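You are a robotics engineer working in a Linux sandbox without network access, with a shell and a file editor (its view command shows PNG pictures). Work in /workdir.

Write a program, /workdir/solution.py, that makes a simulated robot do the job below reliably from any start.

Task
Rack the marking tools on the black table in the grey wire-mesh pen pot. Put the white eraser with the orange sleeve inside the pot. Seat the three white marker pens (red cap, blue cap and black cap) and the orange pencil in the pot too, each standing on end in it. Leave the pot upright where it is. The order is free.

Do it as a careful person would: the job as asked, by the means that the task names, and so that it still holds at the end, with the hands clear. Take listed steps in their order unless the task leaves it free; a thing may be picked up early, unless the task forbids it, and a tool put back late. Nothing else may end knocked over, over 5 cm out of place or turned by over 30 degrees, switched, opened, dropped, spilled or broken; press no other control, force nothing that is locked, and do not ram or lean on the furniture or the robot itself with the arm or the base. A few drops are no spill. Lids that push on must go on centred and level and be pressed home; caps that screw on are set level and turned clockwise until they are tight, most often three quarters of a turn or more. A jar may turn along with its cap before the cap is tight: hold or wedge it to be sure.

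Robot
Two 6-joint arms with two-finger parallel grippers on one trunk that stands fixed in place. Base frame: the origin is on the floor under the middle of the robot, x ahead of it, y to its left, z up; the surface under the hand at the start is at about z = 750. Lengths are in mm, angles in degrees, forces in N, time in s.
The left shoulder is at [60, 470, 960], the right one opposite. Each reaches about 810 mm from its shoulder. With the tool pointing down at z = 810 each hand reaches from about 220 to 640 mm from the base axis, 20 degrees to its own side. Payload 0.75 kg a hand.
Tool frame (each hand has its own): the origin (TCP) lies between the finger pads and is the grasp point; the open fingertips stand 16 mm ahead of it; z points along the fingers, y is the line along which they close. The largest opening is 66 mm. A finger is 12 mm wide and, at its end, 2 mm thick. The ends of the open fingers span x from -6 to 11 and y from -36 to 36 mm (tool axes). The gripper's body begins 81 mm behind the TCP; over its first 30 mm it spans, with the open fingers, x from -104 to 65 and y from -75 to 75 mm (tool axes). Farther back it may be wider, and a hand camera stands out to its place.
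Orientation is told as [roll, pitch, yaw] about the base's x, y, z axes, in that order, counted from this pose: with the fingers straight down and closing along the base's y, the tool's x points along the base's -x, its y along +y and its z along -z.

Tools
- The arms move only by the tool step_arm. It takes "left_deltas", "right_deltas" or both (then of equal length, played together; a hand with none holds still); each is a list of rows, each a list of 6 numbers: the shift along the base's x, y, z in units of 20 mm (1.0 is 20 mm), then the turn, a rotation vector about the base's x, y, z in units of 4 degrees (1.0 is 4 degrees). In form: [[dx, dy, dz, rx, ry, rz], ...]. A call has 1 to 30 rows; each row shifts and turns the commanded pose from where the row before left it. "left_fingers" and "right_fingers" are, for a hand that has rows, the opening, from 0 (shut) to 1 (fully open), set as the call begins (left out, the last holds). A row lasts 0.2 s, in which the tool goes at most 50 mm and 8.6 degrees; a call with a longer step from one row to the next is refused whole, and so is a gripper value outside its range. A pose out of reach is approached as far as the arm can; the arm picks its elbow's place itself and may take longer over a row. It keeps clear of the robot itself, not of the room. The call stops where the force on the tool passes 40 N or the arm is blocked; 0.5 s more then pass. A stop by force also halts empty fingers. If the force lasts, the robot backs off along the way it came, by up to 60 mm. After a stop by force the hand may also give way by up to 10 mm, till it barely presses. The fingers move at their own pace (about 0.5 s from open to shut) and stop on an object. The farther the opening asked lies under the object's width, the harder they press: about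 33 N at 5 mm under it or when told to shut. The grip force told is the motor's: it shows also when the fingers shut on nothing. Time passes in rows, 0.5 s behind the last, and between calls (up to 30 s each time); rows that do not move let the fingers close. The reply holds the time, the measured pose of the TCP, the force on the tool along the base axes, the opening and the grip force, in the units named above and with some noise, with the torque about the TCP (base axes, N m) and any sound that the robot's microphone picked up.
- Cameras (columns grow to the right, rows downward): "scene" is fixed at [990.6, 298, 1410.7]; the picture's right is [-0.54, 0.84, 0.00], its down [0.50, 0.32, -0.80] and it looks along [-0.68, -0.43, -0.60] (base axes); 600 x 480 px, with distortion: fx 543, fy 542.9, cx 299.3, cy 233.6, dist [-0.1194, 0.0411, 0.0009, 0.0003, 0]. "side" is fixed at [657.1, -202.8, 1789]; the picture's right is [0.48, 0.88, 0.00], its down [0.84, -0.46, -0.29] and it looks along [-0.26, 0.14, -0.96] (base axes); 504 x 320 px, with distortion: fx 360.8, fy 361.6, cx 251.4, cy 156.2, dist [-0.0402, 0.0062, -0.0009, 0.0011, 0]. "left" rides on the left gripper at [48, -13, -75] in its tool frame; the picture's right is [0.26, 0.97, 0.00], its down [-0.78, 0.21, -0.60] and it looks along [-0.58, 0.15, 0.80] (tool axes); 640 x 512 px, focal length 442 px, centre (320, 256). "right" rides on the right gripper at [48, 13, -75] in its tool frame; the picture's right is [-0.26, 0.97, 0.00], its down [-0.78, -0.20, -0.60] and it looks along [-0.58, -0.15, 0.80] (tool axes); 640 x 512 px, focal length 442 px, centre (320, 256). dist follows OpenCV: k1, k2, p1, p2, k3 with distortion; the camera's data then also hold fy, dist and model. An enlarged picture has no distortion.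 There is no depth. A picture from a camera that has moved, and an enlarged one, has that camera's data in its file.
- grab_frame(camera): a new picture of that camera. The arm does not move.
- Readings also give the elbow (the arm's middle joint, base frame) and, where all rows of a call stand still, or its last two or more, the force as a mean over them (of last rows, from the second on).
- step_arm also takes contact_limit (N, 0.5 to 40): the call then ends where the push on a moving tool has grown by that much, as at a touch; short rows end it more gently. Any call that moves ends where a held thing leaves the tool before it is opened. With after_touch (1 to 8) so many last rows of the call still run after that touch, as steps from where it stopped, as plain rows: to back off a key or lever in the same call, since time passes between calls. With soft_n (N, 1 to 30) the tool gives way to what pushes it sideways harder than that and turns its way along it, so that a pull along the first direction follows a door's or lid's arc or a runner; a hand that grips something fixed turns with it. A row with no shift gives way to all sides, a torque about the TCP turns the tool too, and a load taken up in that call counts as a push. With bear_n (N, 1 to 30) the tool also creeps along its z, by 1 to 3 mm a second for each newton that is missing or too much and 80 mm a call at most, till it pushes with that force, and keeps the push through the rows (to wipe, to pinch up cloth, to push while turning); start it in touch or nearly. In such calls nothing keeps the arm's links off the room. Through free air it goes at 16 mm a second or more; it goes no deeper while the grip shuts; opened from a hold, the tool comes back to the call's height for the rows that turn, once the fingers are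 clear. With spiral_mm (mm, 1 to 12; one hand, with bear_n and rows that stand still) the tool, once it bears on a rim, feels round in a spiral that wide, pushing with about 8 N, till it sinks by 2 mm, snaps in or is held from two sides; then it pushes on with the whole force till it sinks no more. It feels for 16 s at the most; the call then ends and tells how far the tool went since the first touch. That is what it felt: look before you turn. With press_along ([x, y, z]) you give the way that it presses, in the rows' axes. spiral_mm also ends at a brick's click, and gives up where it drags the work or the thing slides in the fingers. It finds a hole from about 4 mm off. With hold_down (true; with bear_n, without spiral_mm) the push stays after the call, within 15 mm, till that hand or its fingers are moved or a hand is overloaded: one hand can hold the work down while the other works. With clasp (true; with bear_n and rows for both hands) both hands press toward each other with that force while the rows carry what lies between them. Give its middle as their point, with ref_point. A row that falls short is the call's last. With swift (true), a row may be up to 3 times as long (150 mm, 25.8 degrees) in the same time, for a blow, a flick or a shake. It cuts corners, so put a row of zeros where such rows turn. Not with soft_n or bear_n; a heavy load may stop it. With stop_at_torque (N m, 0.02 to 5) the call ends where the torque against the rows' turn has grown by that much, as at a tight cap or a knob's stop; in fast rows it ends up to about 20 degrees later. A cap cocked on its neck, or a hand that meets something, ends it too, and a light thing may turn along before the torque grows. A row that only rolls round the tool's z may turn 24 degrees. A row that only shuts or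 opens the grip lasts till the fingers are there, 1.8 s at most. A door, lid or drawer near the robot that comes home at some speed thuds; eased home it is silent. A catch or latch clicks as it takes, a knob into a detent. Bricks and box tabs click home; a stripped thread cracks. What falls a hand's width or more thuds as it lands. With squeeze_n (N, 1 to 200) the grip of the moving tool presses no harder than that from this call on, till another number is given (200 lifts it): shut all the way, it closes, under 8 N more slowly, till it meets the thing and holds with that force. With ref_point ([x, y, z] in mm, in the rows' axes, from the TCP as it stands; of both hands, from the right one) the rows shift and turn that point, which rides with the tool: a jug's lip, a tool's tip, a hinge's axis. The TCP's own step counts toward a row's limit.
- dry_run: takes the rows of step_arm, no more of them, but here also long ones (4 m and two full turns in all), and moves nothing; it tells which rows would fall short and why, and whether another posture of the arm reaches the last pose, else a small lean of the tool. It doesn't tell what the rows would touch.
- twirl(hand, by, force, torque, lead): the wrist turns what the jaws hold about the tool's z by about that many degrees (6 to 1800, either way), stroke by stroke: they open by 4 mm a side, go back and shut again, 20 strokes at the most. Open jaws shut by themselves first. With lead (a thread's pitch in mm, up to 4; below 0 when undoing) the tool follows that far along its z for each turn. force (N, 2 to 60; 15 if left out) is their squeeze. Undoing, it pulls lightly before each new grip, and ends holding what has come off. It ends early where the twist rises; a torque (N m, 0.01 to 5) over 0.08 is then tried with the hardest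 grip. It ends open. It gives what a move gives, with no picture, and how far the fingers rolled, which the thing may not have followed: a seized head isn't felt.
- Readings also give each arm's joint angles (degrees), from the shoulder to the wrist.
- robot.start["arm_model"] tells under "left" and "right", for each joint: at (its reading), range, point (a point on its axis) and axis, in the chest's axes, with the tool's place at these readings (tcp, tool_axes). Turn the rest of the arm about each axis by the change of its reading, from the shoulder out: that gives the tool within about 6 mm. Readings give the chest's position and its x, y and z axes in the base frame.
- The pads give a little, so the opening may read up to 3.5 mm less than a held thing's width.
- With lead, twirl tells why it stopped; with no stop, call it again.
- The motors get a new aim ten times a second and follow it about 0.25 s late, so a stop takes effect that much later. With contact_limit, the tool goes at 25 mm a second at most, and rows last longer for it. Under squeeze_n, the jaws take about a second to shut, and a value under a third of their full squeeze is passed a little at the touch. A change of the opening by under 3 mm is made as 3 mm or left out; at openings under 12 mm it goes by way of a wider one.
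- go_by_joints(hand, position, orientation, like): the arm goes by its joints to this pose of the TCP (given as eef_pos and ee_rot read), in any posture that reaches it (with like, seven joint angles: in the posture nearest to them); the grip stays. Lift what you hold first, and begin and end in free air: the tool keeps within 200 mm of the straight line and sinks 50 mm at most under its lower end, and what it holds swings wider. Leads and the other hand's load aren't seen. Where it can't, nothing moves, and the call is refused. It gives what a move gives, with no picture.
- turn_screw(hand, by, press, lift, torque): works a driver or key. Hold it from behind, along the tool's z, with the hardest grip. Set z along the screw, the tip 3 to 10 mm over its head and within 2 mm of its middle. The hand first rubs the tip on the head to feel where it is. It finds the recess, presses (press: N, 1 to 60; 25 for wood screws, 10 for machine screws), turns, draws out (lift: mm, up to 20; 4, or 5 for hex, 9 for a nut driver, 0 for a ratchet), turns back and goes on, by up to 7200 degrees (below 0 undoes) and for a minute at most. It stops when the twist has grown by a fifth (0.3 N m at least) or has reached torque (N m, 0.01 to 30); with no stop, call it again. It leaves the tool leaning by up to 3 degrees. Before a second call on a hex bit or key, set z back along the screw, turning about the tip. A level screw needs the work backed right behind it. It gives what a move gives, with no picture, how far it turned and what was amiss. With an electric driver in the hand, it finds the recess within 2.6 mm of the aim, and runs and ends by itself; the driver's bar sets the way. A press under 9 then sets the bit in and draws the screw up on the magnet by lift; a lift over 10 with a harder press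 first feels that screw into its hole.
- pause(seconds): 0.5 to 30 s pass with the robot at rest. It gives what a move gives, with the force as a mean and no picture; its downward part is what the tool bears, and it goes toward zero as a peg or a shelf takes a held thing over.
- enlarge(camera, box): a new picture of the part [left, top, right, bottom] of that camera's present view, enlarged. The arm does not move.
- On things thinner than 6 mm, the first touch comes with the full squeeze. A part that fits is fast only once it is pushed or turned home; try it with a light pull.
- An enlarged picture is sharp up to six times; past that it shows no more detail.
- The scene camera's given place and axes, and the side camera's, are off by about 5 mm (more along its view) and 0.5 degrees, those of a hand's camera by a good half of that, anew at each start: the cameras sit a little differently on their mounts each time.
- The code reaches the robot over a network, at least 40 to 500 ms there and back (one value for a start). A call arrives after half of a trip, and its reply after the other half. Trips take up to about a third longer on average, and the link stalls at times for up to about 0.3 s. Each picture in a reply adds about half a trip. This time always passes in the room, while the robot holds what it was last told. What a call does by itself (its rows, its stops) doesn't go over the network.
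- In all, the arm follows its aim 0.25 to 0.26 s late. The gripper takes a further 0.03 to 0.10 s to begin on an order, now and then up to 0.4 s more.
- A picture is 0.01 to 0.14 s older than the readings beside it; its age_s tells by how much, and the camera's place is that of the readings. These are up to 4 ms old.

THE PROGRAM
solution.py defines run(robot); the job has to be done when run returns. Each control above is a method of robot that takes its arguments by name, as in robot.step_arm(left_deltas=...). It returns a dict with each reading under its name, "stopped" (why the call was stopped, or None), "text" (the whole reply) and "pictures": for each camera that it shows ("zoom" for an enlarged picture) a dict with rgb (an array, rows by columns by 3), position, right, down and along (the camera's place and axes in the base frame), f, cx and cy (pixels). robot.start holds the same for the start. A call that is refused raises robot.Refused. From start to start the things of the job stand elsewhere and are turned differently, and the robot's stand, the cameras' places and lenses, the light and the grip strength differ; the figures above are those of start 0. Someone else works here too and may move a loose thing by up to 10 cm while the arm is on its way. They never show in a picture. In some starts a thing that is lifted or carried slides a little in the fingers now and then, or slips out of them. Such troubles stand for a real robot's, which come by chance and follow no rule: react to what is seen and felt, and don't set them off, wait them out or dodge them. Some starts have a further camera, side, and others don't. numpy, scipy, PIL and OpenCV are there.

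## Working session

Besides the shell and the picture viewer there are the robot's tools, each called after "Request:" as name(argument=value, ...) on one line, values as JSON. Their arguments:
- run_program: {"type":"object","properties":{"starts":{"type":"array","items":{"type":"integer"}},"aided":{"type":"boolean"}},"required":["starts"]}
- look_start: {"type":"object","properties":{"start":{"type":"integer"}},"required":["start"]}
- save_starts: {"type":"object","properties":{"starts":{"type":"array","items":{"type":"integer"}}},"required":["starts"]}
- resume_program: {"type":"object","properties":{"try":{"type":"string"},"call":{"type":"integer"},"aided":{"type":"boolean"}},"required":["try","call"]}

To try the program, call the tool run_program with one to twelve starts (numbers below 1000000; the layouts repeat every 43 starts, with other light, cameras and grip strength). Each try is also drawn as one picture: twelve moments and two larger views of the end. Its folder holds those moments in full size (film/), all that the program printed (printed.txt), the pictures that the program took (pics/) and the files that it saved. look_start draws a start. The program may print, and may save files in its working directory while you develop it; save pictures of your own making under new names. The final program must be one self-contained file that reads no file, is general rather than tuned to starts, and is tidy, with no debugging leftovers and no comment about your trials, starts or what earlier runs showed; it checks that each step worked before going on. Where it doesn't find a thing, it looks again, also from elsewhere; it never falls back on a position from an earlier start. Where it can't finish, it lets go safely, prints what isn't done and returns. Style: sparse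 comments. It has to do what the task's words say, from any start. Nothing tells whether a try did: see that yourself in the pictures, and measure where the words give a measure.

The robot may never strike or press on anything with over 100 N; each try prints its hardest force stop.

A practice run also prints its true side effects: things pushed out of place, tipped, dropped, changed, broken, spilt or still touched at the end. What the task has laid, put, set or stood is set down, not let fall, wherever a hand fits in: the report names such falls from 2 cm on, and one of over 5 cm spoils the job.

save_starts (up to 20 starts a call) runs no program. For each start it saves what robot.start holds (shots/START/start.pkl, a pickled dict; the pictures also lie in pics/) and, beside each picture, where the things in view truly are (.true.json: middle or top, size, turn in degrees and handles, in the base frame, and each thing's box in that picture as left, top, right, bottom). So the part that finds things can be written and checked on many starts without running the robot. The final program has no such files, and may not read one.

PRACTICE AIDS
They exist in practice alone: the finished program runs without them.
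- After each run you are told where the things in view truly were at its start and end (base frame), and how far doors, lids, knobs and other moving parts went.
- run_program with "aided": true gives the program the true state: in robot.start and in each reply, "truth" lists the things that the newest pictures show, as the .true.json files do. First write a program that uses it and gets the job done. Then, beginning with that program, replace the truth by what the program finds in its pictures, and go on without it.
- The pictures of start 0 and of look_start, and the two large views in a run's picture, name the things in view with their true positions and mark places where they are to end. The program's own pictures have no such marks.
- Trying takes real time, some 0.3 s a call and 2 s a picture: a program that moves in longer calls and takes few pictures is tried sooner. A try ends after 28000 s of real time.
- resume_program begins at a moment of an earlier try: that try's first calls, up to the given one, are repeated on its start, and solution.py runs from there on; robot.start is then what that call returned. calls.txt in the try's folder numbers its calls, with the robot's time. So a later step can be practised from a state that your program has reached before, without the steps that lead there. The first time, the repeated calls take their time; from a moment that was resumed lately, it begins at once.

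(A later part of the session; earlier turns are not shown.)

View /tmp/a.jpg

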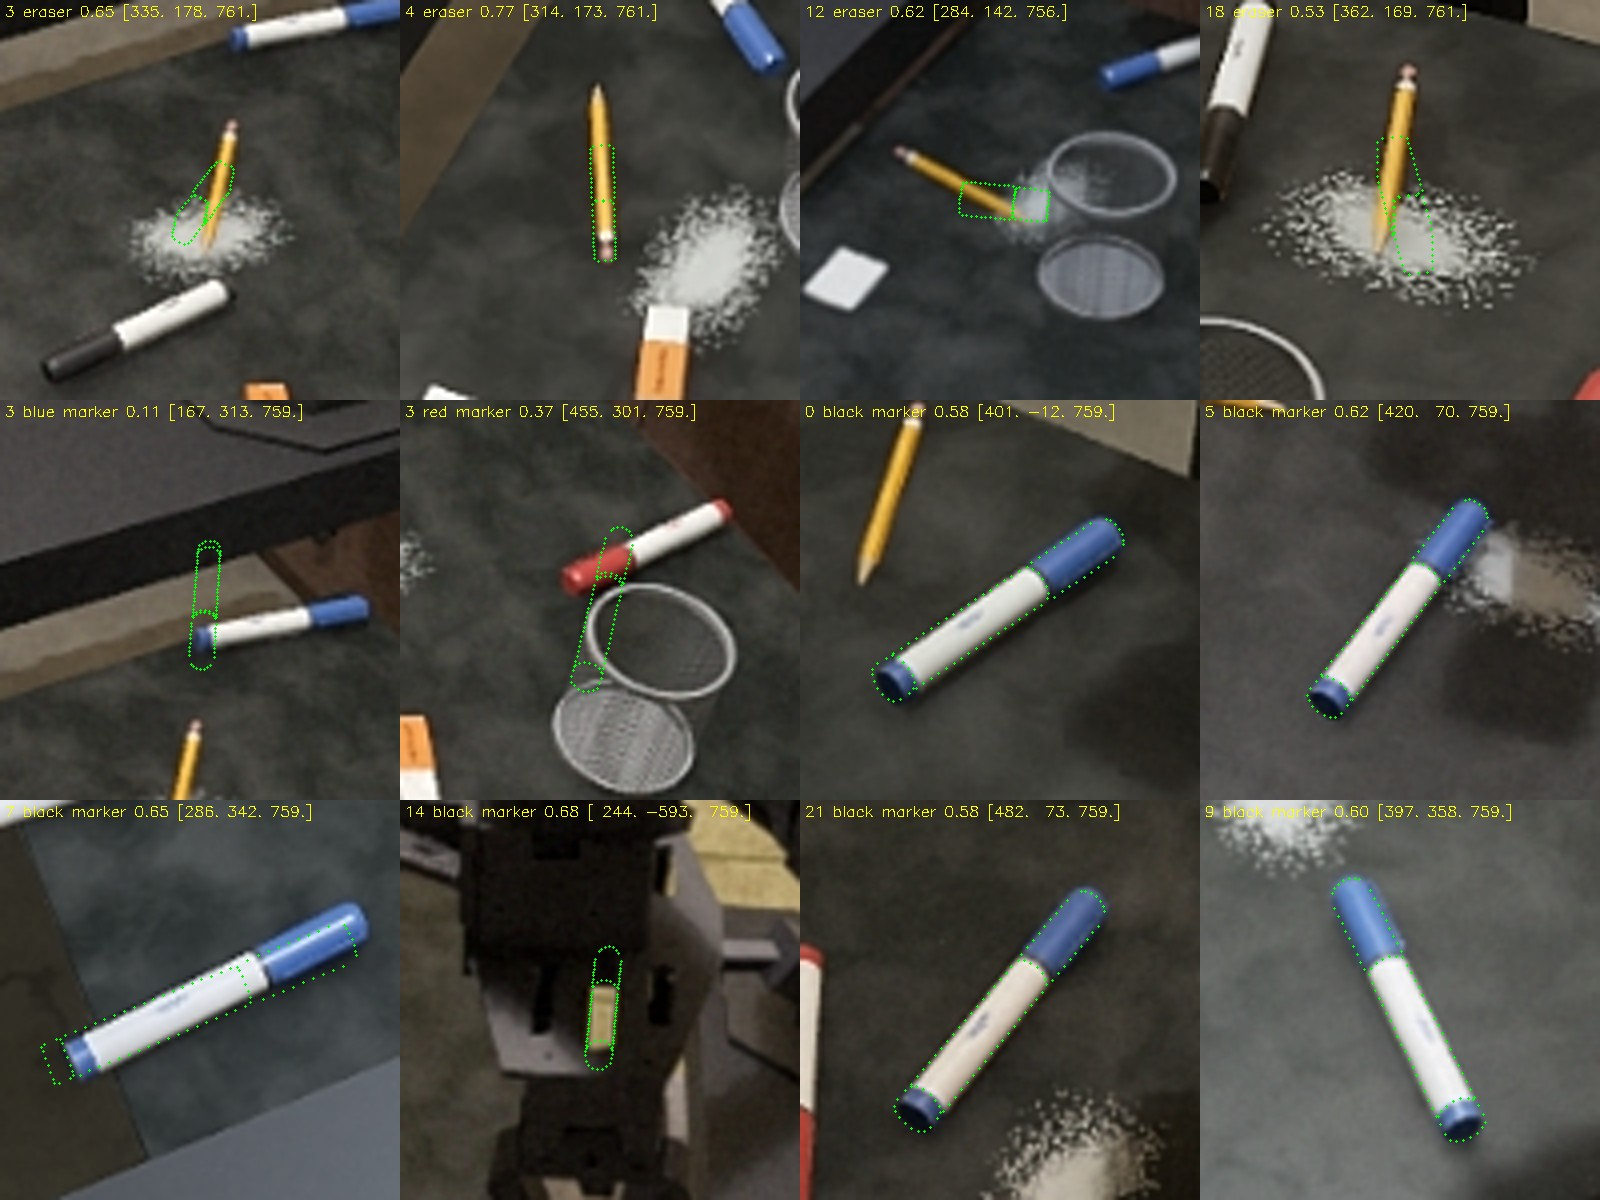

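```bash
cd /workdir/dev && ls -la && wc -l [a-k]_*.py z_debug.py && cat build.sh && cat a_geom.py b_view.py
```

```text
total 404
drwxr-xr-x 3 agent agent   4096 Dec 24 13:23 .
drwxr-xr-x 8 agent agent   4096 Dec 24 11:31 ..
-rw-r--r-- 1 agent agent   2340 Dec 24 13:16 a_geom.py
-rw-r--r-- 1 agent agent   3226 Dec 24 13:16 b_view.py
-rwxr-xr-x 1 agent agent    181 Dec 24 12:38 brief.sh
-rwxr-xr-x 1 agent agent    191 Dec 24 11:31 build.sh
-rw-r--r-- 1 agent agent  12220 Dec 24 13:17 c_model.py
-rw-r--r-- 1 agent agent 107599 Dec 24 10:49 cal.pkl
-rw-r--r-- 1 agent agent  12384 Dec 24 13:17 d_search.py
-rw-r--r-- 1 agent agent   3375 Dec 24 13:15 dv.py
-rw-r--r-- 1 agent agent   3088 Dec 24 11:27 e_kin.py
-rw-r--r-- 1 agent agent   5570 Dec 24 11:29 f_belief.py
-rw-r--r-- 1 agent agent   5816 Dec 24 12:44 g_arm.py
-rw-r--r-- 1 agent agent  12366 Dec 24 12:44 h_eyes.py
-rw-r--r-- 1 agent agent  18603 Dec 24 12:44 i_plan.py
-rw-r--r-- 1 agent agent  16428 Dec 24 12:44 j_job.py
-rw-r--r-- 1 agent agent   1518 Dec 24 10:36 kin.py
-rw-r--r-- 1 agent agent    157 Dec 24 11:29 load.py
-rw-r--r-- 1 agent agent   1335 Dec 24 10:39 meas.py
-rw-r--r-- 1 agent agent    961 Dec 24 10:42 meas2.py
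-rw-r--r-- 1 agent agent    637 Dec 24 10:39 mont.py
drwxr-xr-x 4 agent agent   4096 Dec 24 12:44 old
-rw-r--r-- 1 agent agent   1203 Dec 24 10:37 p1.py
-rw-r--r-- 1 agent agent    903 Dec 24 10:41 p2.py
-rw-r--r-- 1 agent agent   1790 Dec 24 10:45 p3.py
-rw-r--r-- 1 agent agent    977 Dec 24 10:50 p4.py
-rw-r--r-- 1 agent agent   1871 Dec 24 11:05 p5.py
-rw-r--r-- 1 agent agent   2675 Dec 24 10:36 probe_lib.py
-rw-r--r-- 1 agent agent    341 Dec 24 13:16 sub.py
-rw-r--r-- 1 agent agent    595 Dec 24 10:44 t1.py
-rw-r--r-- 1 agent agent    756 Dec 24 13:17 t10.py
-rw-r--r-- 1 agent agent    703 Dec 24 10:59 t11.py
-rw-r--r-- 1 agent agent   1300 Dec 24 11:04 t12.py
-rw-r--r-- 1 agent agent    613 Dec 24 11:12 t13.py
-rw-r--r-- 1 agent agent    372 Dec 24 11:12 t14.py
-rw-r--r-- 1 agent agent   1050 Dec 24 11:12 t15.py
-rw-r--r-- 1 agent agent    414 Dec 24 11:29 t16.py
-rw-r--r-- 1 agent agent   1896 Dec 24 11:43 t17.py
-rw-r--r-- 1 agent agent    465 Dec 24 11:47 t18.py
-rw-r--r-- 1 agent agent   1279 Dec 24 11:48 t19.py
-rw-r--r-- 1 agent agent   1398 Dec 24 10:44 t2.py
-rw-r--r-- 1 agent agent    912 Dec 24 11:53 t20.py
-rw-r--r-- 1 agent agent   1502 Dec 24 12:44 t21.py
-rw-r--r-- 1 agent agent    449 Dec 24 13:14 t22.py
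-rw-r--r-- 1 agent agent    351 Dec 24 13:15 t23.py
-rw-r--r-- 1 agent agent    684 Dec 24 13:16 t24.py
-rw-r--r-- 1 agent agent    813 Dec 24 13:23 t25.py
-rw-r--r-- 1 agent agent   1382 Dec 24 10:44 t3.py
-rw-r--r-- 1 agent agent   1092 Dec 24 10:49 t4.py
-rw-r--r-- 1 agent agent   1354 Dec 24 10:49 t5.py
-rw-r--r-- 1 agent agent    799 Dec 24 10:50 t6.py
-rw-r--r-- 1 agent agent    763 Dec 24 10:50 t7.py
-rw-r--r-- 1 agent agent   1475 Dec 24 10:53 t8.py
-rw-r--r-- 1 agent agent   1598 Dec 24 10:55 t9.py
-rw-r--r-- 1 agent agent   1259 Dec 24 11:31 x1.py
-rw-r--r-- 1 agent agent   6416 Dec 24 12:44 z_debug.py
   96 a_geom.py
   77 b_view.py
  250 c_model.py
  241 d_search.py
   75 e_kin.py
  129 f_belief.py
  124 g_arm.py
  238 h_eyes.py
  359 i_plan.py
  357 j_job.py
   91 z_debug.py
 2037 total
#!/bin/bash
cd /workdir/dev; cat [a-k]_*.py > ../solution.py
if [ "$1" != final ]; then cat z_debug.py "$@" >> ../solution.py; fi
python3 -m py_compile ../solution.py && wc -l ../solution.py
import itertools
import math

import cv2
import numpy as np
from scipy.spatial.distance import cdist
from scipy.spatial.transform import Rotation

TABLE = 750.0
UP = np.array([0.0, 0.0, 1.0])
DOWN = np.diag([-1.0, 1.0, -1.0])
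HANDS = ("left", "right")
rad = math.radians
norm = np.linalg.norm


def vec(*values):
    return np.array(values, float)


def unit(v):
    return v / (norm(v, axis=-1, keepdims=True) + 1e-12)


def rot_y(a):
    c, s = math.cos(a), math.sin(a)
    return np.array([[c, 0, s], [0, 1, 0], [-s, 0, c]])


def rot_z(a):
    c, s = math.cos(a), math.sin(a)
    return np.array([[c, -s, 0], [s, c, 0], [0, 0, 1]])


def rot_of(v):
    return cv2.Rodrigues(np.asarray(v, float))[0]


def turn_of(R):
    v = vec(R[2, 1] - R[1, 2], R[0, 2] - R[2, 0], R[1, 0] - R[0, 1]) / 2
    s, c = math.sqrt(v @ v), (R[0, 0] + R[1, 1] + R[2, 2] - 1) / 2
    return v * math.atan2(s, c) / max(s, 1e-15) if c > -0.9 else Rotation.from_matrix(R).as_rotvec()


def turn_between(a, b):
    axis = np.cross(a, b)
    return unit(axis) * math.atan2(norm(axis), a @ b)


def heading(v):
    return math.atan2(v[1], v[0])


def wrap(a):
    return (a + math.pi) % (2 * math.pi) - math.pi


def bearing(a):
    return vec(math.cos(a), math.sin(a), 0)


def grid(reach, step):
    t = np.arange(-round(reach / step), round(reach / step) + 1) * step
    return np.stack(np.meshgrid(t, t), -1).reshape(-1, 2)


def spread(*values):
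    """The covariance of a pose from its standard deviations in mm and degrees."""
    return np.diag(np.maximum(np.r_[values[:3], np.radians(values[3:])], 1e-4) ** 2)


class Pose:
    def __init__(self, p=(0, 0, 0), R=None):
        self.p = np.array(p, float)
        self.R = np.eye(3) if R is None else R

    def __matmul__(self, other):
        return Pose(self.p + self.R @ other.p, self.R @ other.R)

    def __call__(self, points):
        return np.asarray(points, float) @ self.R.T + self.p

    def inv(self):
        return Pose(-self.R.T @ self.p, self.R.T)

    def moved(self, shift, turn=None):
        return Pose(self.p + shift, self.R if turn is None else rot_of(turn) @ self.R)

    def minus(self, other):
        return np.r_[self.p - other.p, turn_of(self.R @ other.R.T)]

    def toward(self, other, share):
        d = other.minus(self) * share
        return self.moved(d[:3], d[3:])


# ---------------------------------------------------------------- pictures

WHITE, GREY, RED, BLUE, ORANGE, DARK = range(6)
BRIGHT = 95


def layers_of(rgb):
    r, g, b = cv2.split(rgb)
    grey = (r + g + b) / 3
    return np.stack([np.minimum(np.minimum(r, g), b), grey, r - np.maximum(g, b), b - r,
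                     np.minimum(r, 1.3 * g) - b, -np.maximum(np.maximum(r, g), b)])


def sample(image, uv):
    flat = uv.reshape(-1, uv.shape[-2], 2).astype(np.float32) if uv.ndim > 2 else uv[None].astype(np.float32)
    out = cv2.remap(image, flat, None, cv2.INTER_LINEAR, borderMode=cv2.BORDER_REPLICATE)
    return out.reshape(uv.shape[:-1] + image.shape[2:])


class View:
    def __init__(self, picture, camera):
        self.camera = camera
        self.rgb = np.asarray(picture["rgb"])[..., :3].astype(np.float32)
        axes = np.c_[picture["right"], picture["down"], picture["along"]]
        self.told = self.pose = Pose(picture["position"], Rotation.from_matrix(axes).as_matrix())
        self.f = vec(picture["f"], picture.get("fy", picture["f"]))
        self.c = vec(picture["cx"], picture["cy"])
        self.dist = picture.get("dist")
        self.size = vec(self.rgb.shape[1], self.rgb.shape[0])
        self.clear = np.ones(self.rgb.shape[:2], np.float32)
        self.clear[[0, 1, -2, -1]] = 0
        self.clear[:, [0, 1, -2, -1]] = 0
        self.blockers = {}
        self.cache = {}

    def pixels(self, points):
        d = (np.asarray(points) - self.pose.p) @ self.pose.R
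        xy = np.clip(d[..., :2] / np.maximum(d[..., 2:], 1.0), -4, 4)
        if self.dist is not None:
            k1, k2, p1, p2, k3 = self.dist
            x, y = xy[..., 0], xy[..., 1]
            r = np.minimum(x * x + y * y, 1.2)
            g = 1 + r * (k1 + r * (k2 + r * k3))
            xy = np.stack([x * g + 2 * p1 * x * y + p2 * (r + 2 * x * x),
                           y * g + p1 * (r + 2 * y * y) + 2 * p2 * x * y], -1)
        return xy * self.f + self.c

    def scale(self, points):
        """Pixels to the millimetre."""
        return self.f[0] / np.maximum((points - self.pose.p) @ self.pose.R[:, 2], 20.0)

    def shows(self, uv):
        return sample(self.clear, uv) > 0.9

    def blocked(self, points, name):
        """Which points lie behind the balls that stand for other things."""
        balls = [b for owner, b in self.blockers.items() if owner != name]
        if not balls:
            return np.zeros(len(points), bool)
        balls = np.vstack(balls)
        centres, rays = balls[:, :3] - self.pose.p, points - self.pose.p
        along = unit(rays) @ centres.T
        inside = balls[:, 3] ** 2 - (centres ** 2).sum(1) + along ** 2
        return ((inside > 0) & (along > 0) & (along < norm(rays, axis=1)[:, None] - 2)).any(1)

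    def layers(self, blur):
        if blur not in self.cache:
            self.cache[blur] = layers_of(cv2.GaussianBlur(self.rgb, (0, 0), blur))
        return self.cache[blur]

    def hide(self, points, margin=3):
        uv = np.clip(self.pixels(points), -3000, 3000)
        hull = cv2.convexHull(uv.round().astype(np.int32))
        cv2.fillConvexPoly(self.clear, hull, 0)
        cv2.polylines(self.clear, [hull], True, 0, 2 * margin + 1)
```

```bash
cd /workdir/dev && cat c_model.py d_search.py
```

```text
# ---------------------------------------------------------------- shapes
# An outline is a table of rows: point, tangent, outward direction, layer, weight, ridge width.

def outline_rows(points, tangent, outward, layer, weight=1.0, ridge=0.0):
    rows = np.empty((len(points), 12))
    rows[:, :3], rows[:, 3:6], rows[:, 6:9] = points, tangent, outward
    rows[:, 9:] = layer, weight, ridge
    return rows


class Rod:
    """Round about its x axis. Sides are (from, to, radii, layer), rings (place, radius, way, layer, is an end)."""

    def __init__(self, length, radius, sides, rings):
        self.length, self.radius, self.sides, self.rings = length, radius, sides, rings
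        self.rest, self.half = radius, vec(length / 2, radius, radius)
        x = np.linspace(-1, 1, int(length / max(radius, 5)) + 1) * (length / 2 - 0.7 * radius)
        self.balls = np.c_[x, 0 * x, 0 * x, 0 * x + radius]

    def outline(self, eye):
        x = vec(1, 0, 0)
        away = max(math.hypot(eye[1], eye[2]), self.radius + 1)
        front = unit(vec(0, eye[1], eye[2]))
        side = np.cross(x, front)
        out = []
        for s0, s1, r0, r1, layer in self.sides:
            t = np.linspace(0, 1, max(2, int((s1 - s0) / 4)))[:, None]
            s, r = s0 + (s1 - s0) * t, r0 + (r1 - r0) * t
            for sign in (-1, 1):
                n = sign * side * np.sqrt(1 - (r / away) ** 2) + front * r / away
                tangent = x + n * (r1 - r0) / (s1 - s0)
                out.append(outline_rows(s * x + r * n, tangent, n, layer, 0.4 if layer == DARK else 1))
        for s, r, way, layer, end in self.rings:
            faces_eye = end and (eye[0] - s) * way > 0
            limit = 0.75 * math.acos(r / away * (-1 if faces_eye else 1))
            a = np.linspace(-limit, limit, 7 if r > 5 else 3)[:, None]
            n = (-front if faces_eye else front) * np.cos(a) + side * np.sin(a)
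            out.append(outline_rows(s * x + r * n, np.cross(x, n), way * x, layer, 0.4 if layer == DARK else 1))
        return np.vstack(out)


def marker(colour):
    sides = [(-57, 16, 8.55, 8.55, WHITE), (24, 61, 8.9, 8.9, colour), (-66, -61, 8.55, 8.55, colour)]
    rings = [(-59.5, 8.55, -1, WHITE, False), (18.5, 8.55, 1, WHITE, False),
             (-67.5, 8.4, -1, colour, True), (67.3, 7.2, 1, colour, True)]
    if colour != DARK:
        rings.append((21.2, 8.9, -1, colour, False))
    return Rod(135, 9, sides, rings)


def pencil():
    sides = [(-45, 44, 3.75, 3.75, ORANGE), (49, 57, 2.9, 1.5, GREY), (-62.5, -59.5, 3.2, 3.2, GREY)]
    rings = [(-47.5, 3.7, -1, ORANGE, False), (-64, 2.4, -1, GREY, True), (60, 0.9, 1, GREY, False)]
    return Rod(128, 3.6, sides, rings)


class Eraser:
    length, radius, rest, half = 62, 11, 6, vec(31, 11, 6)
    balls = np.array([(x, y, 0, 6.5) for x in np.linspace(-26, 26, 9) for y in (-5.5, 0, 5.5)])

    # Boxes: from, to, half width, half height, layer, and the ends that belong to them.
    parts = ((-30.3, 7.3, 11.2, 6.1, ORANGE, ()), (7.3, 30.8, 10.6, 5.6, WHITE, (1,)), (-30.8, -30.3, 10.6, 5.6, WHITE, (-1,)))

    def __init__(self):
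        self.edges = []
        for x0, x1, hy, hz, layer, capped in self.parts:
            mid, half, axes = vec((x0 + x1) / 2, 0, 0), vec((x1 - x0) / 2, hy, hz), np.eye(3)
            for k, a, b in itertools.product(np.flatnonzero(half > 2), (-1, 1), (-1, 1)):
                faces = axes[(k + 1) % 3] * a, axes[(k + 2) % 3] * b
                t = np.linspace(-1, 1, int(half[k] / 1.7))[:, None] * (half[k] - 2)
                points = mid + sum(faces) * half + t * axes[k]
                shown = [n[0] in capped if n[0] else half[0] > 2 for n in faces]
                self.edges.append((points[0], faces, shown, [outline_rows(points, axes[k], n, layer) for n in faces[::-1]]))

    def outline(self, eye):
        out = []
        for point, faces, shown, rows in self.edges:
            seen = [show and (eye - point) @ n > 0 for n, show in zip(faces, shown)]
            if seen[0] != seen[1]:
                out.append(rows[int(seen[1])])
        return np.vstack(out)


class Pot:
    radius, inner, height, floor, rest = 41, 37.5, 98, 4, 0
    balls = np.array([(*(39.3 * bearing(rad(a))[:2]), z, 2) for a in range(0, 360, 20) for z in (0, 97)])

    def outline(self, eye):
        a = np.linspace(0, 2 * math.pi, 60, endpoint=False)
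        n = np.c_[np.cos(a), np.sin(a), 0 * a]
        tangent = np.cross(UP, n)
        return np.vstack([outline_rows(39.3 * n + 97.6 * UP, tangent, n, GREY, 1, 3.0),
                          outline_rows(40.7 * n + 10.8 * UP, tangent, n, GREY, 0.7)])


CAPS = {"red marker": RED, "blue marker": BLUE, "black marker": DARK}
SHAPES = {"pot": Pot(), "eraser": Eraser(), "pencil": pencil(), **{name: marker(cap) for name, cap in CAPS.items()}}
TOOLS = [name for name in SHAPES if name != "pot"]
POT = SHAPES["pot"]


def placed(balls, pose):
    return np.c_[pose(balls[:, :3]), balls[:, 3]]


def lying(name, x, y, yaw):
    return Pose((x, y, TABLE + SHAPES[name].rest), rot_z(yaw))


def resting(name, pose):
    """The nearest pose in which a thing rests on the table."""
    if name != "eraser":
        return lying(name, *pose.p[:2], heading(pose.R[:, 0]))
    k = np.argmax(np.abs(pose.R[2]))
    R = rot_of(turn_between(pose.R[:, k] * np.sign(pose.R[2, k]), UP)) @ pose.R
    return Pose((*pose.p[:2], TABLE + Eraser.half[k]), R)


def on_end(pose):
    return abs(pose.R[2, 0]) > 0.7


def ends(name, pose):
    """The lower and the upper end of a thing."""
    half = pose.R[:, 0] * math.copysign(SHAPES[name].length / 2, pose.R[2, 0])
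    return pose.p - half, pose.p + half


class Trace:
    """An outline as it falls in a picture."""

    def __init__(self, view, name, pose):
        rows = SHAPES[name].outline(pose.inv()(view.pose.p))
        self.view, self.points = view, rows[:, :3]
        self.layer, self.full = rows[:, 9].astype(int), rows[:, 10].sum()
        world = pose(np.stack([rows[:, :3], rows[:, :3] + 0.2 * rows[:, 3:6], rows[:, :3] + 0.2 * rows[:, 6:9]]))
        uv, ahead, out = view.pixels(world)
        normal = unit((ahead - uv)[:, ::-1] * (1, -1))
        self.uv, self.normal = uv, normal * np.sign(((out - uv) * normal).sum(1) + 1e-12)[:, None]
        scale = view.scale(world[0])
        self.ridge = rows[:, 11] * scale
        self.weight = rows[:, 10] * (scale < view.f[0] / 21) * ~view.blocked(world[0], name)

    def contrast(self, uv, reach, blur):
        """How much the places uv (points x tries x 2) look like this outline."""
        stack = self.view.layers(blur)
        out = np.zeros(uv.shape[:2], np.float32)
        for layer in np.unique(self.layer):
            k = self.layer == layer
            ridge = self.ridge[k].max() > 0
            step = (self.normal[k] * (np.maximum(0.5 * self.ridge[k] + 0.8 * reach, 1.5)[:, None]
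                                      if ridge else reach))[:, None]
            inner, outer = sample(stack[layer], uv[k] - step), sample(stack[layer], uv[k] + step)
            level = sample(stack[GREY], uv[k])
            if ridge:
                out[k] = (level - 0.35 * (inner + outer) - 0.3 * np.maximum(inner, outer)) / (0.2 * level + 10)
            else:
                out[k] = (inner - outer) / (0.25 * level + (8 if layer == DARK else 14))
        return out

    def votes(self, reach=1.5, blur=0.8):
        """For each point, how far the picture confirms it and how much it counts."""
        inner, outer = (sample(self.view.layers(blur)[WHITE], self.uv + way * reach * self.normal) for way in (-1, 1))
        white_on_white = (self.layer == WHITE) & (outer > BRIGHT) & (inner > 0.45 * outer) & (inner < 1.3 * outer)
        votes = np.tanh(self.contrast(self.uv[:, None], reach, blur))[:, 0]
        return votes, self.view.shows(self.uv) * self.weight * ~white_on_white

    def in_sight(self):
        return (self.view.shows(self.uv) * self.weight).sum() / self.full

    def match(self, reach=1.5, blur=0.8):
        """How well the visible outline is confirmed, its weakest colour counting extra."""
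        votes, seen = self.votes(reach, blur)
        parts = [self.layer == layer for layer in np.unique(self.layer) if layer not in (DARK, GREY)]
        parts = [votes[k] @ seen[k] / seen[k].sum() for k in parts if seen[k].sum() > 5]
        whole = votes @ seen / max(seen.sum(), 0.3 * self.full)
        return 0.6 * whole + 0.4 * min(parts + [whole])

    def edges(self, span):
        """Nearest fitting edges within span pixels: model points, picture places, normals, weights."""
        t = np.arange(-span, span + 0.1, 0.5)
        uv = self.uv[:, None] + t[None, :, None] * self.normal[:, None]
        raw = self.contrast(uv, 1.5, 0.8)
        seen = self.view.shows(uv)
        best = np.argmax(np.minimum(raw, 1 + 0.1 * raw) * seen * np.exp(-0.5 * (t / span) ** 2), 1)
        rows = np.arange(len(raw))
        for _ in range(3):
            best = np.clip(best, 1, len(t) - 2)
            best = best + np.argmax(np.stack([raw[rows, best + i] for i in (-1, 0, 1)]), 0) - 1
        ok = (best > 0) & (best < len(t) - 1)
        best = np.clip(best, 1, len(t) - 2)
        a, b, c = (raw[rows, best + i] for i in (-1, 0, 1))
        offset = t[best] + 0.5 * np.clip(0.5 * (a - c) / np.minimum(a - 2 * b + c, -1e-6), -1, 1)
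        weight = self.weight * np.clip(b, 0, 1) * ok * seen[rows, best] * (b > 0.15)
        k = weight > 0
        return self.points[k], (self.uv + offset[:, None] * self.normal)[k], self.normal[k], weight[k]


def fit(sights, place, cov, spans, seen_at=None):
    """Fits outlines to edges. A sight is (view, name); place(d) gives their poses for a change d of covariance cov.

    Returns the change, its new covariance and how far it strains the old one."""
    n = len(cov)
    root = np.linalg.cholesky(cov + 1e-13 * np.eye(n))
    z, H = np.zeros(n), np.eye(n)
    for span in spans:
        poses = place(root @ z)
        found = [Trace(view, name, pose).edges(span) for (view, name), pose in zip(sights, seen_at or poses)]
        twists = np.array([[b.minus(a) for a, b in zip(poses, place(root @ (z + 0.01 * e)))] for e in np.eye(n)]) / 0.01
        for soft in (99, 99, 20, 5, 2) if seen_at else (span / 2, span / 4, span / 8):
            H, g = np.eye(n), z.copy()
            for k, pose in enumerate(place(root @ z)):
                (points, uv, normal, weight), view = found[k], sights[k][0]
                if len(points) < 4:
                    continue
                X = pose(points)
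                miss = ((view.pixels(X + np.r_[np.zeros((1, 3)), 0.05 * np.eye(3)][:, None]) - uv) * normal).sum(2)
                slope = (miss[1:] - miss[0]).T / 0.05
                J = np.c_[slope, np.cross(X - pose.p, slope)] @ twists[:, k].T
                noise = np.hypot(0.6, 0.2 * view.scale(X))
                w = weight / (6 * noise ** 2) / (1 + (miss[0] / np.maximum(soft, noise)) ** 2)
                H += J.T @ (J * w[:, None])
                g += J.T @ (w * miss[0])
            z = z - np.linalg.solve(H, g)
        seen_at = None
    return root @ z, root @ np.linalg.inv(H) @ root.T, z @ z


def refine(views, name, pose, cov, slack=4.0):
    """The pose near this one that fits the views best; slack is how far off it may be, in mm."""
    span = float(np.clip(slack * max(view.scale(pose.p) for view in views), 3, 14))
    d = fit([(view, name) for view in views], lambda d: [pose.moved(d[:3], d[3:])] * len(views),
            cov, (span, span / 2 + 1, 2.5))[0]
    return pose.moved(d[:3], d[3:])


# Cross sections of a finger: tool z, least and greatest x, inner and outer face from the gap's side.
FINGER = np.array([(16, -3, 8, 0, 2), (-30, -20, 18.5, 4.6, 24), (-38, -23, 20.5, 5.4, 26),
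                   (-42, -25, 27, 5.8, 27), (-50, -26, 31, 6.6, 27.5), (-56, -22, 29, 7.2, 27.5)])


def finger_corners(section, side, opening):
    z, x0, x1, y0, y1 = section
    return [(x, side * (opening / 2 + y), z) for x in (x0, x1) for y in (y0, y1)]


def hide_fingers(view, tool, opening):
    for side in (-1, 1):
        for a, b in zip(FINGER, FINGER[1:]):
            view.hide(tool(finger_corners(a, side, opening) + finger_corners(b, side, opening)), 5)


# ---------------------------------------------------------------- searching the table

AREA_MIDDLE, AREA_HALF = vec(480, 0), vec(350, 680)
CELL = 2.0


def plan_view(view, centre, half, z):
    """The picture laid on the level z, in a box about centre."""
    x, y = (c + np.arange(-int(h / CELL), int(h / CELL) + 1) * CELL for c, h in zip(centre, half))
    points = np.stack(np.broadcast_arrays(x[None], y[:, None], z), -1)
    uv = view.pixels(points)
    zoom = view.scale(np.r_[centre, z]) * CELL
    rgb = cv2.GaussianBlur(view.rgb, (0, 0), min(0.4 * zoom, 2)) if zoom > 1.5 else view.rgb
    seen = view.shows(uv) & ((points - view.pose.p) @ view.pose.R[:, 2] > 30)
    return sample(rgb, uv), seen, points[..., :2]


def pot_places(view, centre, half, count):
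    total = 0
    for z, share in ((97.6, 1.0), (10.8, 0.6)):
        rgb, seen, points = plan_view(view, centre, half + 50, TABLE + z)
        level = np.log(rgb.mean(2) + 12)
        thin = cv2.morphologyEx(level, cv2.MORPH_TOPHAT, np.ones((7, 7), np.uint8))
        r = np.hypot(*grid(50, CELL).T).reshape(51, 51)
        ring, beside = np.exp(-((r - 39.3) / 1.8) ** 2), np.exp(-((r - 47) / 2.5) ** 2)
        kernel = (ring / ring.sum() - beside / beside.sum()).astype(np.float32)
        total = total + share * cv2.filter2D(np.minimum(thin, 0.45) * seen, -1, kernel)
    total, points, out = total[25:-25, 25:-25], points[25:-25, 25:-25], []
    for _ in range(count):
        at = points[np.unravel_index(np.argmax(total), total.shape)]
        out.append(lying("pot", *at, 0))
        total[norm(points - at, axis=-1) < 14] = -9
    return out


class Turned:
    """Plan views turned so that things at one angle lie along their rows."""

    def __init__(self, maps, degrees):
        h, w = maps[0].shape
        c, s = abs(math.cos(rad(degrees))), abs(math.sin(rad(degrees)))
        size = (int(w * c + h * s), int(w * s + h * c))
        self.warp = cv2.getRotationMatrix2D((w / 2, h / 2), degrees, 1)
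        self.warp[:, 2] += (size[0] - w) / 2, (size[1] - h) / 2
        self.maps = [cv2.warpAffine(m, self.warp, size, borderMode=cv2.BORDER_REPLICATE) for m in maps]
        self.size, self.means, self.way = (w, h), {}, 1

    def box(self, layer, x, length, width, y=0):
        key = layer, int(length / CELL) | 1, int(width / CELL) | 1
        if key not in self.means:
            self.means[key] = cv2.blur(self.maps[layer], key[1:])
        return np.roll(self.means[key], (-round(y / CELL), -round(self.way * x / CELL)), (0, 1))

    def stripe(self, layer, x, length, width, beside, full):
        out = np.maximum(self.box(layer, x, length, width, beside), self.box(layer, x, length, width, -beside))
        return np.minimum((self.box(layer, x, length, width) - out) / full, 1)

    def likeness(self, name):
        box, stripe = self.box, self.stripe
        if name == "pencil":
            parts = [stripe(ORANGE, x, 22, 2, 10, 0.6) for x in (-37, -12, 12, 37)]
            beyond = np.maximum(box(ORANGE, 70, 12, 2), box(ORANGE, -62, 12, 2))
            score = 0.5 * np.min(parts, 0) + 0.5 * np.mean(parts, 0) - 0.2 * beyond
        else:
            barrel = np.sort([stripe(WHITE, x, 24, 6, 18, 0.7) for x in (-45, -20, 4)], 0)
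            ends = np.minimum(box(WHITE, 8, 14, 6) - box(WHITE, 30, 14, 6), box(WHITE, -49, 14, 6) - box(WHITE, -69, 14, 6))
            score = 0.3 * barrel[0] + 0.18 * barrel[1] + 0.12 * barrel[2] + 0.4 * np.minimum(ends, 1)
            cap = stripe(CAPS[name], 44, 38, 6, 18, 1.0 if name == "black marker" else 0.5)
            on_paper = np.min([box(WHITE, x, 24, 6) for x in (-45, -20, 4)], 0) - math.log(BRIGHT)
            score = np.maximum(score, 0.7 * np.minimum(cap, 4 * on_paper))
            if name == "black marker":
                tints = [stripe(layer, x, 34, 6, 18, 0.4) for layer in (RED, BLUE) for x in (44, -85)]
                score -= 0.5 * np.maximum(np.max(tints, 0), 0)
            else:
                score = np.minimum(0.5 * (score + cap), 2 * cap)
        return cv2.warpAffine(score, self.warp, self.size, flags=cv2.WARP_INVERSE_MAP | cv2.INTER_LINEAR)


def lying_places(view, names, centre, half, count):
    rgb, seen, points = plan_view(view, centre, half + 90, TABLE + 7)
    if not seen.any():
        return {name: [] for name in names}
    stack = layers_of(rgb)
    level = stack[GREY] + 25
    maps = [np.log(stack[WHITE] + 15), np.log(level), *(stack[[RED, BLUE, ORANGE]] / level), -np.log(level)]
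    maps = [np.where(seen, m, np.median(m[seen])).astype(np.float32) for m in maps]
    best = {name: (np.full(seen.shape, -9, np.float32), np.zeros(seen.shape)) for name in names}
    for degrees in range(0, 180, 5):
        turned = Turned(maps, degrees)
        for turned.way in (1, -1):
            for name, (top, yaw) in best.items():
                score = turned.likeness(name)
                yaw[score > top] = rad(degrees) + (turned.way < 0) * math.pi
                np.maximum(top, score, out=top)
    out = {name: [] for name in names}
    for name, (top, yaw) in best.items():
        top, yaw, at = (a[45:-45, 45:-45] for a in (top, yaw, points))
        for _ in range(count):
            k = np.unravel_index(np.argmax(top), top.shape)
            if top[k] > 0.15:
                out[name].append(lying(name, *at[k], yaw[k]))
            offset = np.abs((at - at[k]) @ rot_z(yaw[k])[:2, :2])
            top[(offset[..., 0] < 0.5 * SHAPES[name].length) & (offset[..., 1] < 14)] = -9
    return out


def eraser_places(view, centre, half, count):
    """For each patch of orange, the best few ways in which the eraser may rest there."""
    rgb, seen, points = plan_view(view, centre, half, TABLE + 10)
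    stack = layers_of(rgb)
    orange = (stack[ORANGE] / (stack[GREY] + 25) * seen).clip(0, 0.6)
    patch = cv2.blur(cv2.erode(orange, np.ones((3, 3))), (7, 7)) - cv2.morphologyEx(orange, cv2.MORPH_OPEN, np.ones((23, 23)))
    postures = (np.eye(3), rot_of((math.pi / 2, 0, 0)), rot_y(math.pi / 2), rot_y(-math.pi / 2))
    out = []
    for _ in range(count):
        k = np.unravel_index(np.argmax(patch), patch.shape)
        near = norm(points - points[k], axis=-1) < 36
        if patch[k] > 0.08:
            ray = vec(*np.average(points[near], 0, orange[near] ** 4), TABLE + 10) - view.pose.p
            out.append([])
            for posture in postures:
                guesses = [resting("eraser", Pose(R=rot_z(yaw) @ posture)) for yaw in np.radians(np.arange(0, 360, 12))]
                sleeves = [guess(vec(-11.5, 0, 0)) for guess in guesses]
                guesses = [guess.moved(view.pose.p + ray * (sleeve[2] - view.pose.p[2]) / ray[2] - sleeve)
                           for guess, sleeve in zip(guesses, sleeves)]
                out[-1] += sorted(guesses, key=lambda guess: -agreement([view], "eraser", guess, 2.5))[:2]
        patch[near] = -9
    return out


def twin(name, pose):
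    """The pose end for end that is easily mistaken for this one."""
    return pose @ Pose(({"black marker": -41.0, "pencil": -1.5}[name], 0, 0), rot_z(math.pi))


def strip(view, pose, x0, x1, ys):
    """Mean colours along lines that run beside a thing's axis, as seen from the camera."""
    side = unit(np.cross(pose.R[:, 0], pose.p - view.pose.p))
    points = pose.p + np.linspace(x0, x1, 12)[None, :, None] * pose.R[:, 0] + ys[:, None, None] * side
    uv = view.pixels(points)
    seen = view.shows(uv).all(0) & ~view.blocked(points.mean(0), None)
    return sample(view.rgb, uv)[:, seen].mean(1) if seen.sum() > 5 else None


def right_way_round(view, name, pose):
    """Positive as far as the view speaks for this pose rather than its twin."""
    marks = []
    for option in (pose, twin(name, pose)):
        if name == "pencil":
            ends = [strip(view, option, *x, np.linspace(-1.5, 1.5, 3)) for x in ((46, 55), (-56, -49))]
            if any(end is None for end in ends):
                return 0.0
            warmth = [(end[:, 0] - end[:, 2]).mean() / (end.mean() + 25) for end in ends]
            marks.append(4 * (warmth[0] - warmth[1]))
        else:
            across = strip(view, option, 34, 62, np.arange(-13, 13.1, 1))
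            if across is None:
                return 0.0
            marks.append(math.log(np.log(across.mean(1) + 8).std() + 0.02))
    return marks[0] - marks[1]


def settle(view, name, pose, doubt=0.0):
    """Fits a thing that rests on the table; doubt is how far off the camera's height may be."""
    tilt = doubt / 2.5
    pose = refine([view], name, pose, spread(6, 6, doubt, tilt, tilt, 0 if name == "pot" else 6))
    return Trace(view, name, pose).match(), pose


def search(view, names, centre=None, reach=0, doubt=0.0, count=3):
    """For each name, the places on the table where it may be, as (match, pose), best first."""
    centre, half = (AREA_MIDDLE, AREA_HALF) if centre is None else (centre[:2], vec(reach, reach))
    pens = [name for name in names if name not in ("pot", "eraser")]
    places = lying_places(view, pens, centre, half, count) if pens else {}
    for name in pens:
        variants = [Pose((x, 0, 0)) for x in (-8, 0, 8)] if name == "pencil" else [Pose(), Pose((88, 0, 0), rot_z(math.pi))]
        places[name] = [[pose @ variant for variant in variants] for pose in places[name]]
    if "pot" in names:
        places["pot"] = [[pose] for pose in pot_places(view, centre, half, count)]
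    if "eraser" in names:
        places["eraser"] = eraser_places(view, centre, half + 30, count + 1)
    out = {}
    for name, groups in places.items():
        out[name] = []
        for group in groups:
            match, pose = max((settle(view, name, pose, doubt) for pose in group), key=lambda e: e[0] + 0.07 * (e[1].R[2, 2] > 0.7))
            if name in ("pencil", "black marker") and right_way_round(view, name, pose) < 0:
                match, pose = settle(view, name, twin(name, pose), doubt)
            out[name].append((match, pose))
        out[name].sort(key=lambda entry: -entry[0])
    return out


def agreement(views, name, pose, tolerance=0.0):
    """The match over several views, each counting as far as it has the thing in sight."""
    total, weight = 0.0, 0.0
    for view in views:
        trace, reach = Trace(view, name, pose), float(np.clip(tolerance * view.scale(pose.p), 1.5, 7))
        share = min(trace.in_sight(), 0.6)
        total += share * trace.match(reach, 0.8 if reach < 2.5 else 1.6 if reach < 5 else 3.0)
        weight += share
    return total / max(weight, 0.3)


def pursue(views, name, guesses, cov, allowed=lambda pose: True):
    """Tries guessed poses on the views and fits the best few; the first guess is favoured."""
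    scores = np.array([agreement(views, name, pose, 2.2) for pose in guesses])
    tips = np.array([pose(np.diag(SHAPES[name].half)[:2]).ravel() for pose in guesses])
    best, k = (-1.0, guesses[0]), 0
    for attempt in range(min(7, len(guesses))):
        pose = refine(views, name, guesses[k], cov)
        score = agreement(views, name, pose)
        if score > best[0] + (0.06 if best[0] > 0 and attempt else 0) and allowed(pose):
            best = (score, pose)
        scores[norm(tips - tips[k], axis=1) < 5] = -9
        k = np.argmax(scores)
    return best


def clutter_of(view, things):
    """Plan maps of where the table is bare, and of where something bright lies that is none of these things."""
    rgb, seen, points = plan_view(view, AREA_MIDDLE, AREA_HALF, TABLE + 4)
    level = np.log(cv2.GaussianBlur(rgb, (0, 0), 1.0).mean(2) + 15)
    usual = np.median(level[seen & (np.abs(points - (430, 0)) < (150, 400)).all(2)])
    ground = np.minimum(cv2.morphologyEx(level, cv2.MORPH_OPEN, np.ones((31, 31), np.uint8)), usual + 0.35)
    for balls in things:
        view.hide(np.vstack([balls[:, :3] + (balls[:, 3:] + 3) * way for way in np.r_[np.eye(3), -np.eye(3)]]), 2)
    bright = (level - ground > 0.6) & plan_view(view, AREA_MIDDLE, AREA_HALF, TABLE + 4)[1]
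    return seen & ~bright, cv2.morphologyEx(bright.astype(np.uint8), cv2.MORPH_OPEN, np.ones((3, 3))) > 0


class Margin:
    """How far points lie inside the marked part of a plan map."""

    def __init__(self, marked):
        self.depth = CELL * cv2.distanceTransform(marked.astype(np.uint8), cv2.DIST_L2, 3)

    def __call__(self, points):
        return sample(self.depth, (points[..., :2] - AREA_MIDDLE + AREA_HALF) / CELL)
```

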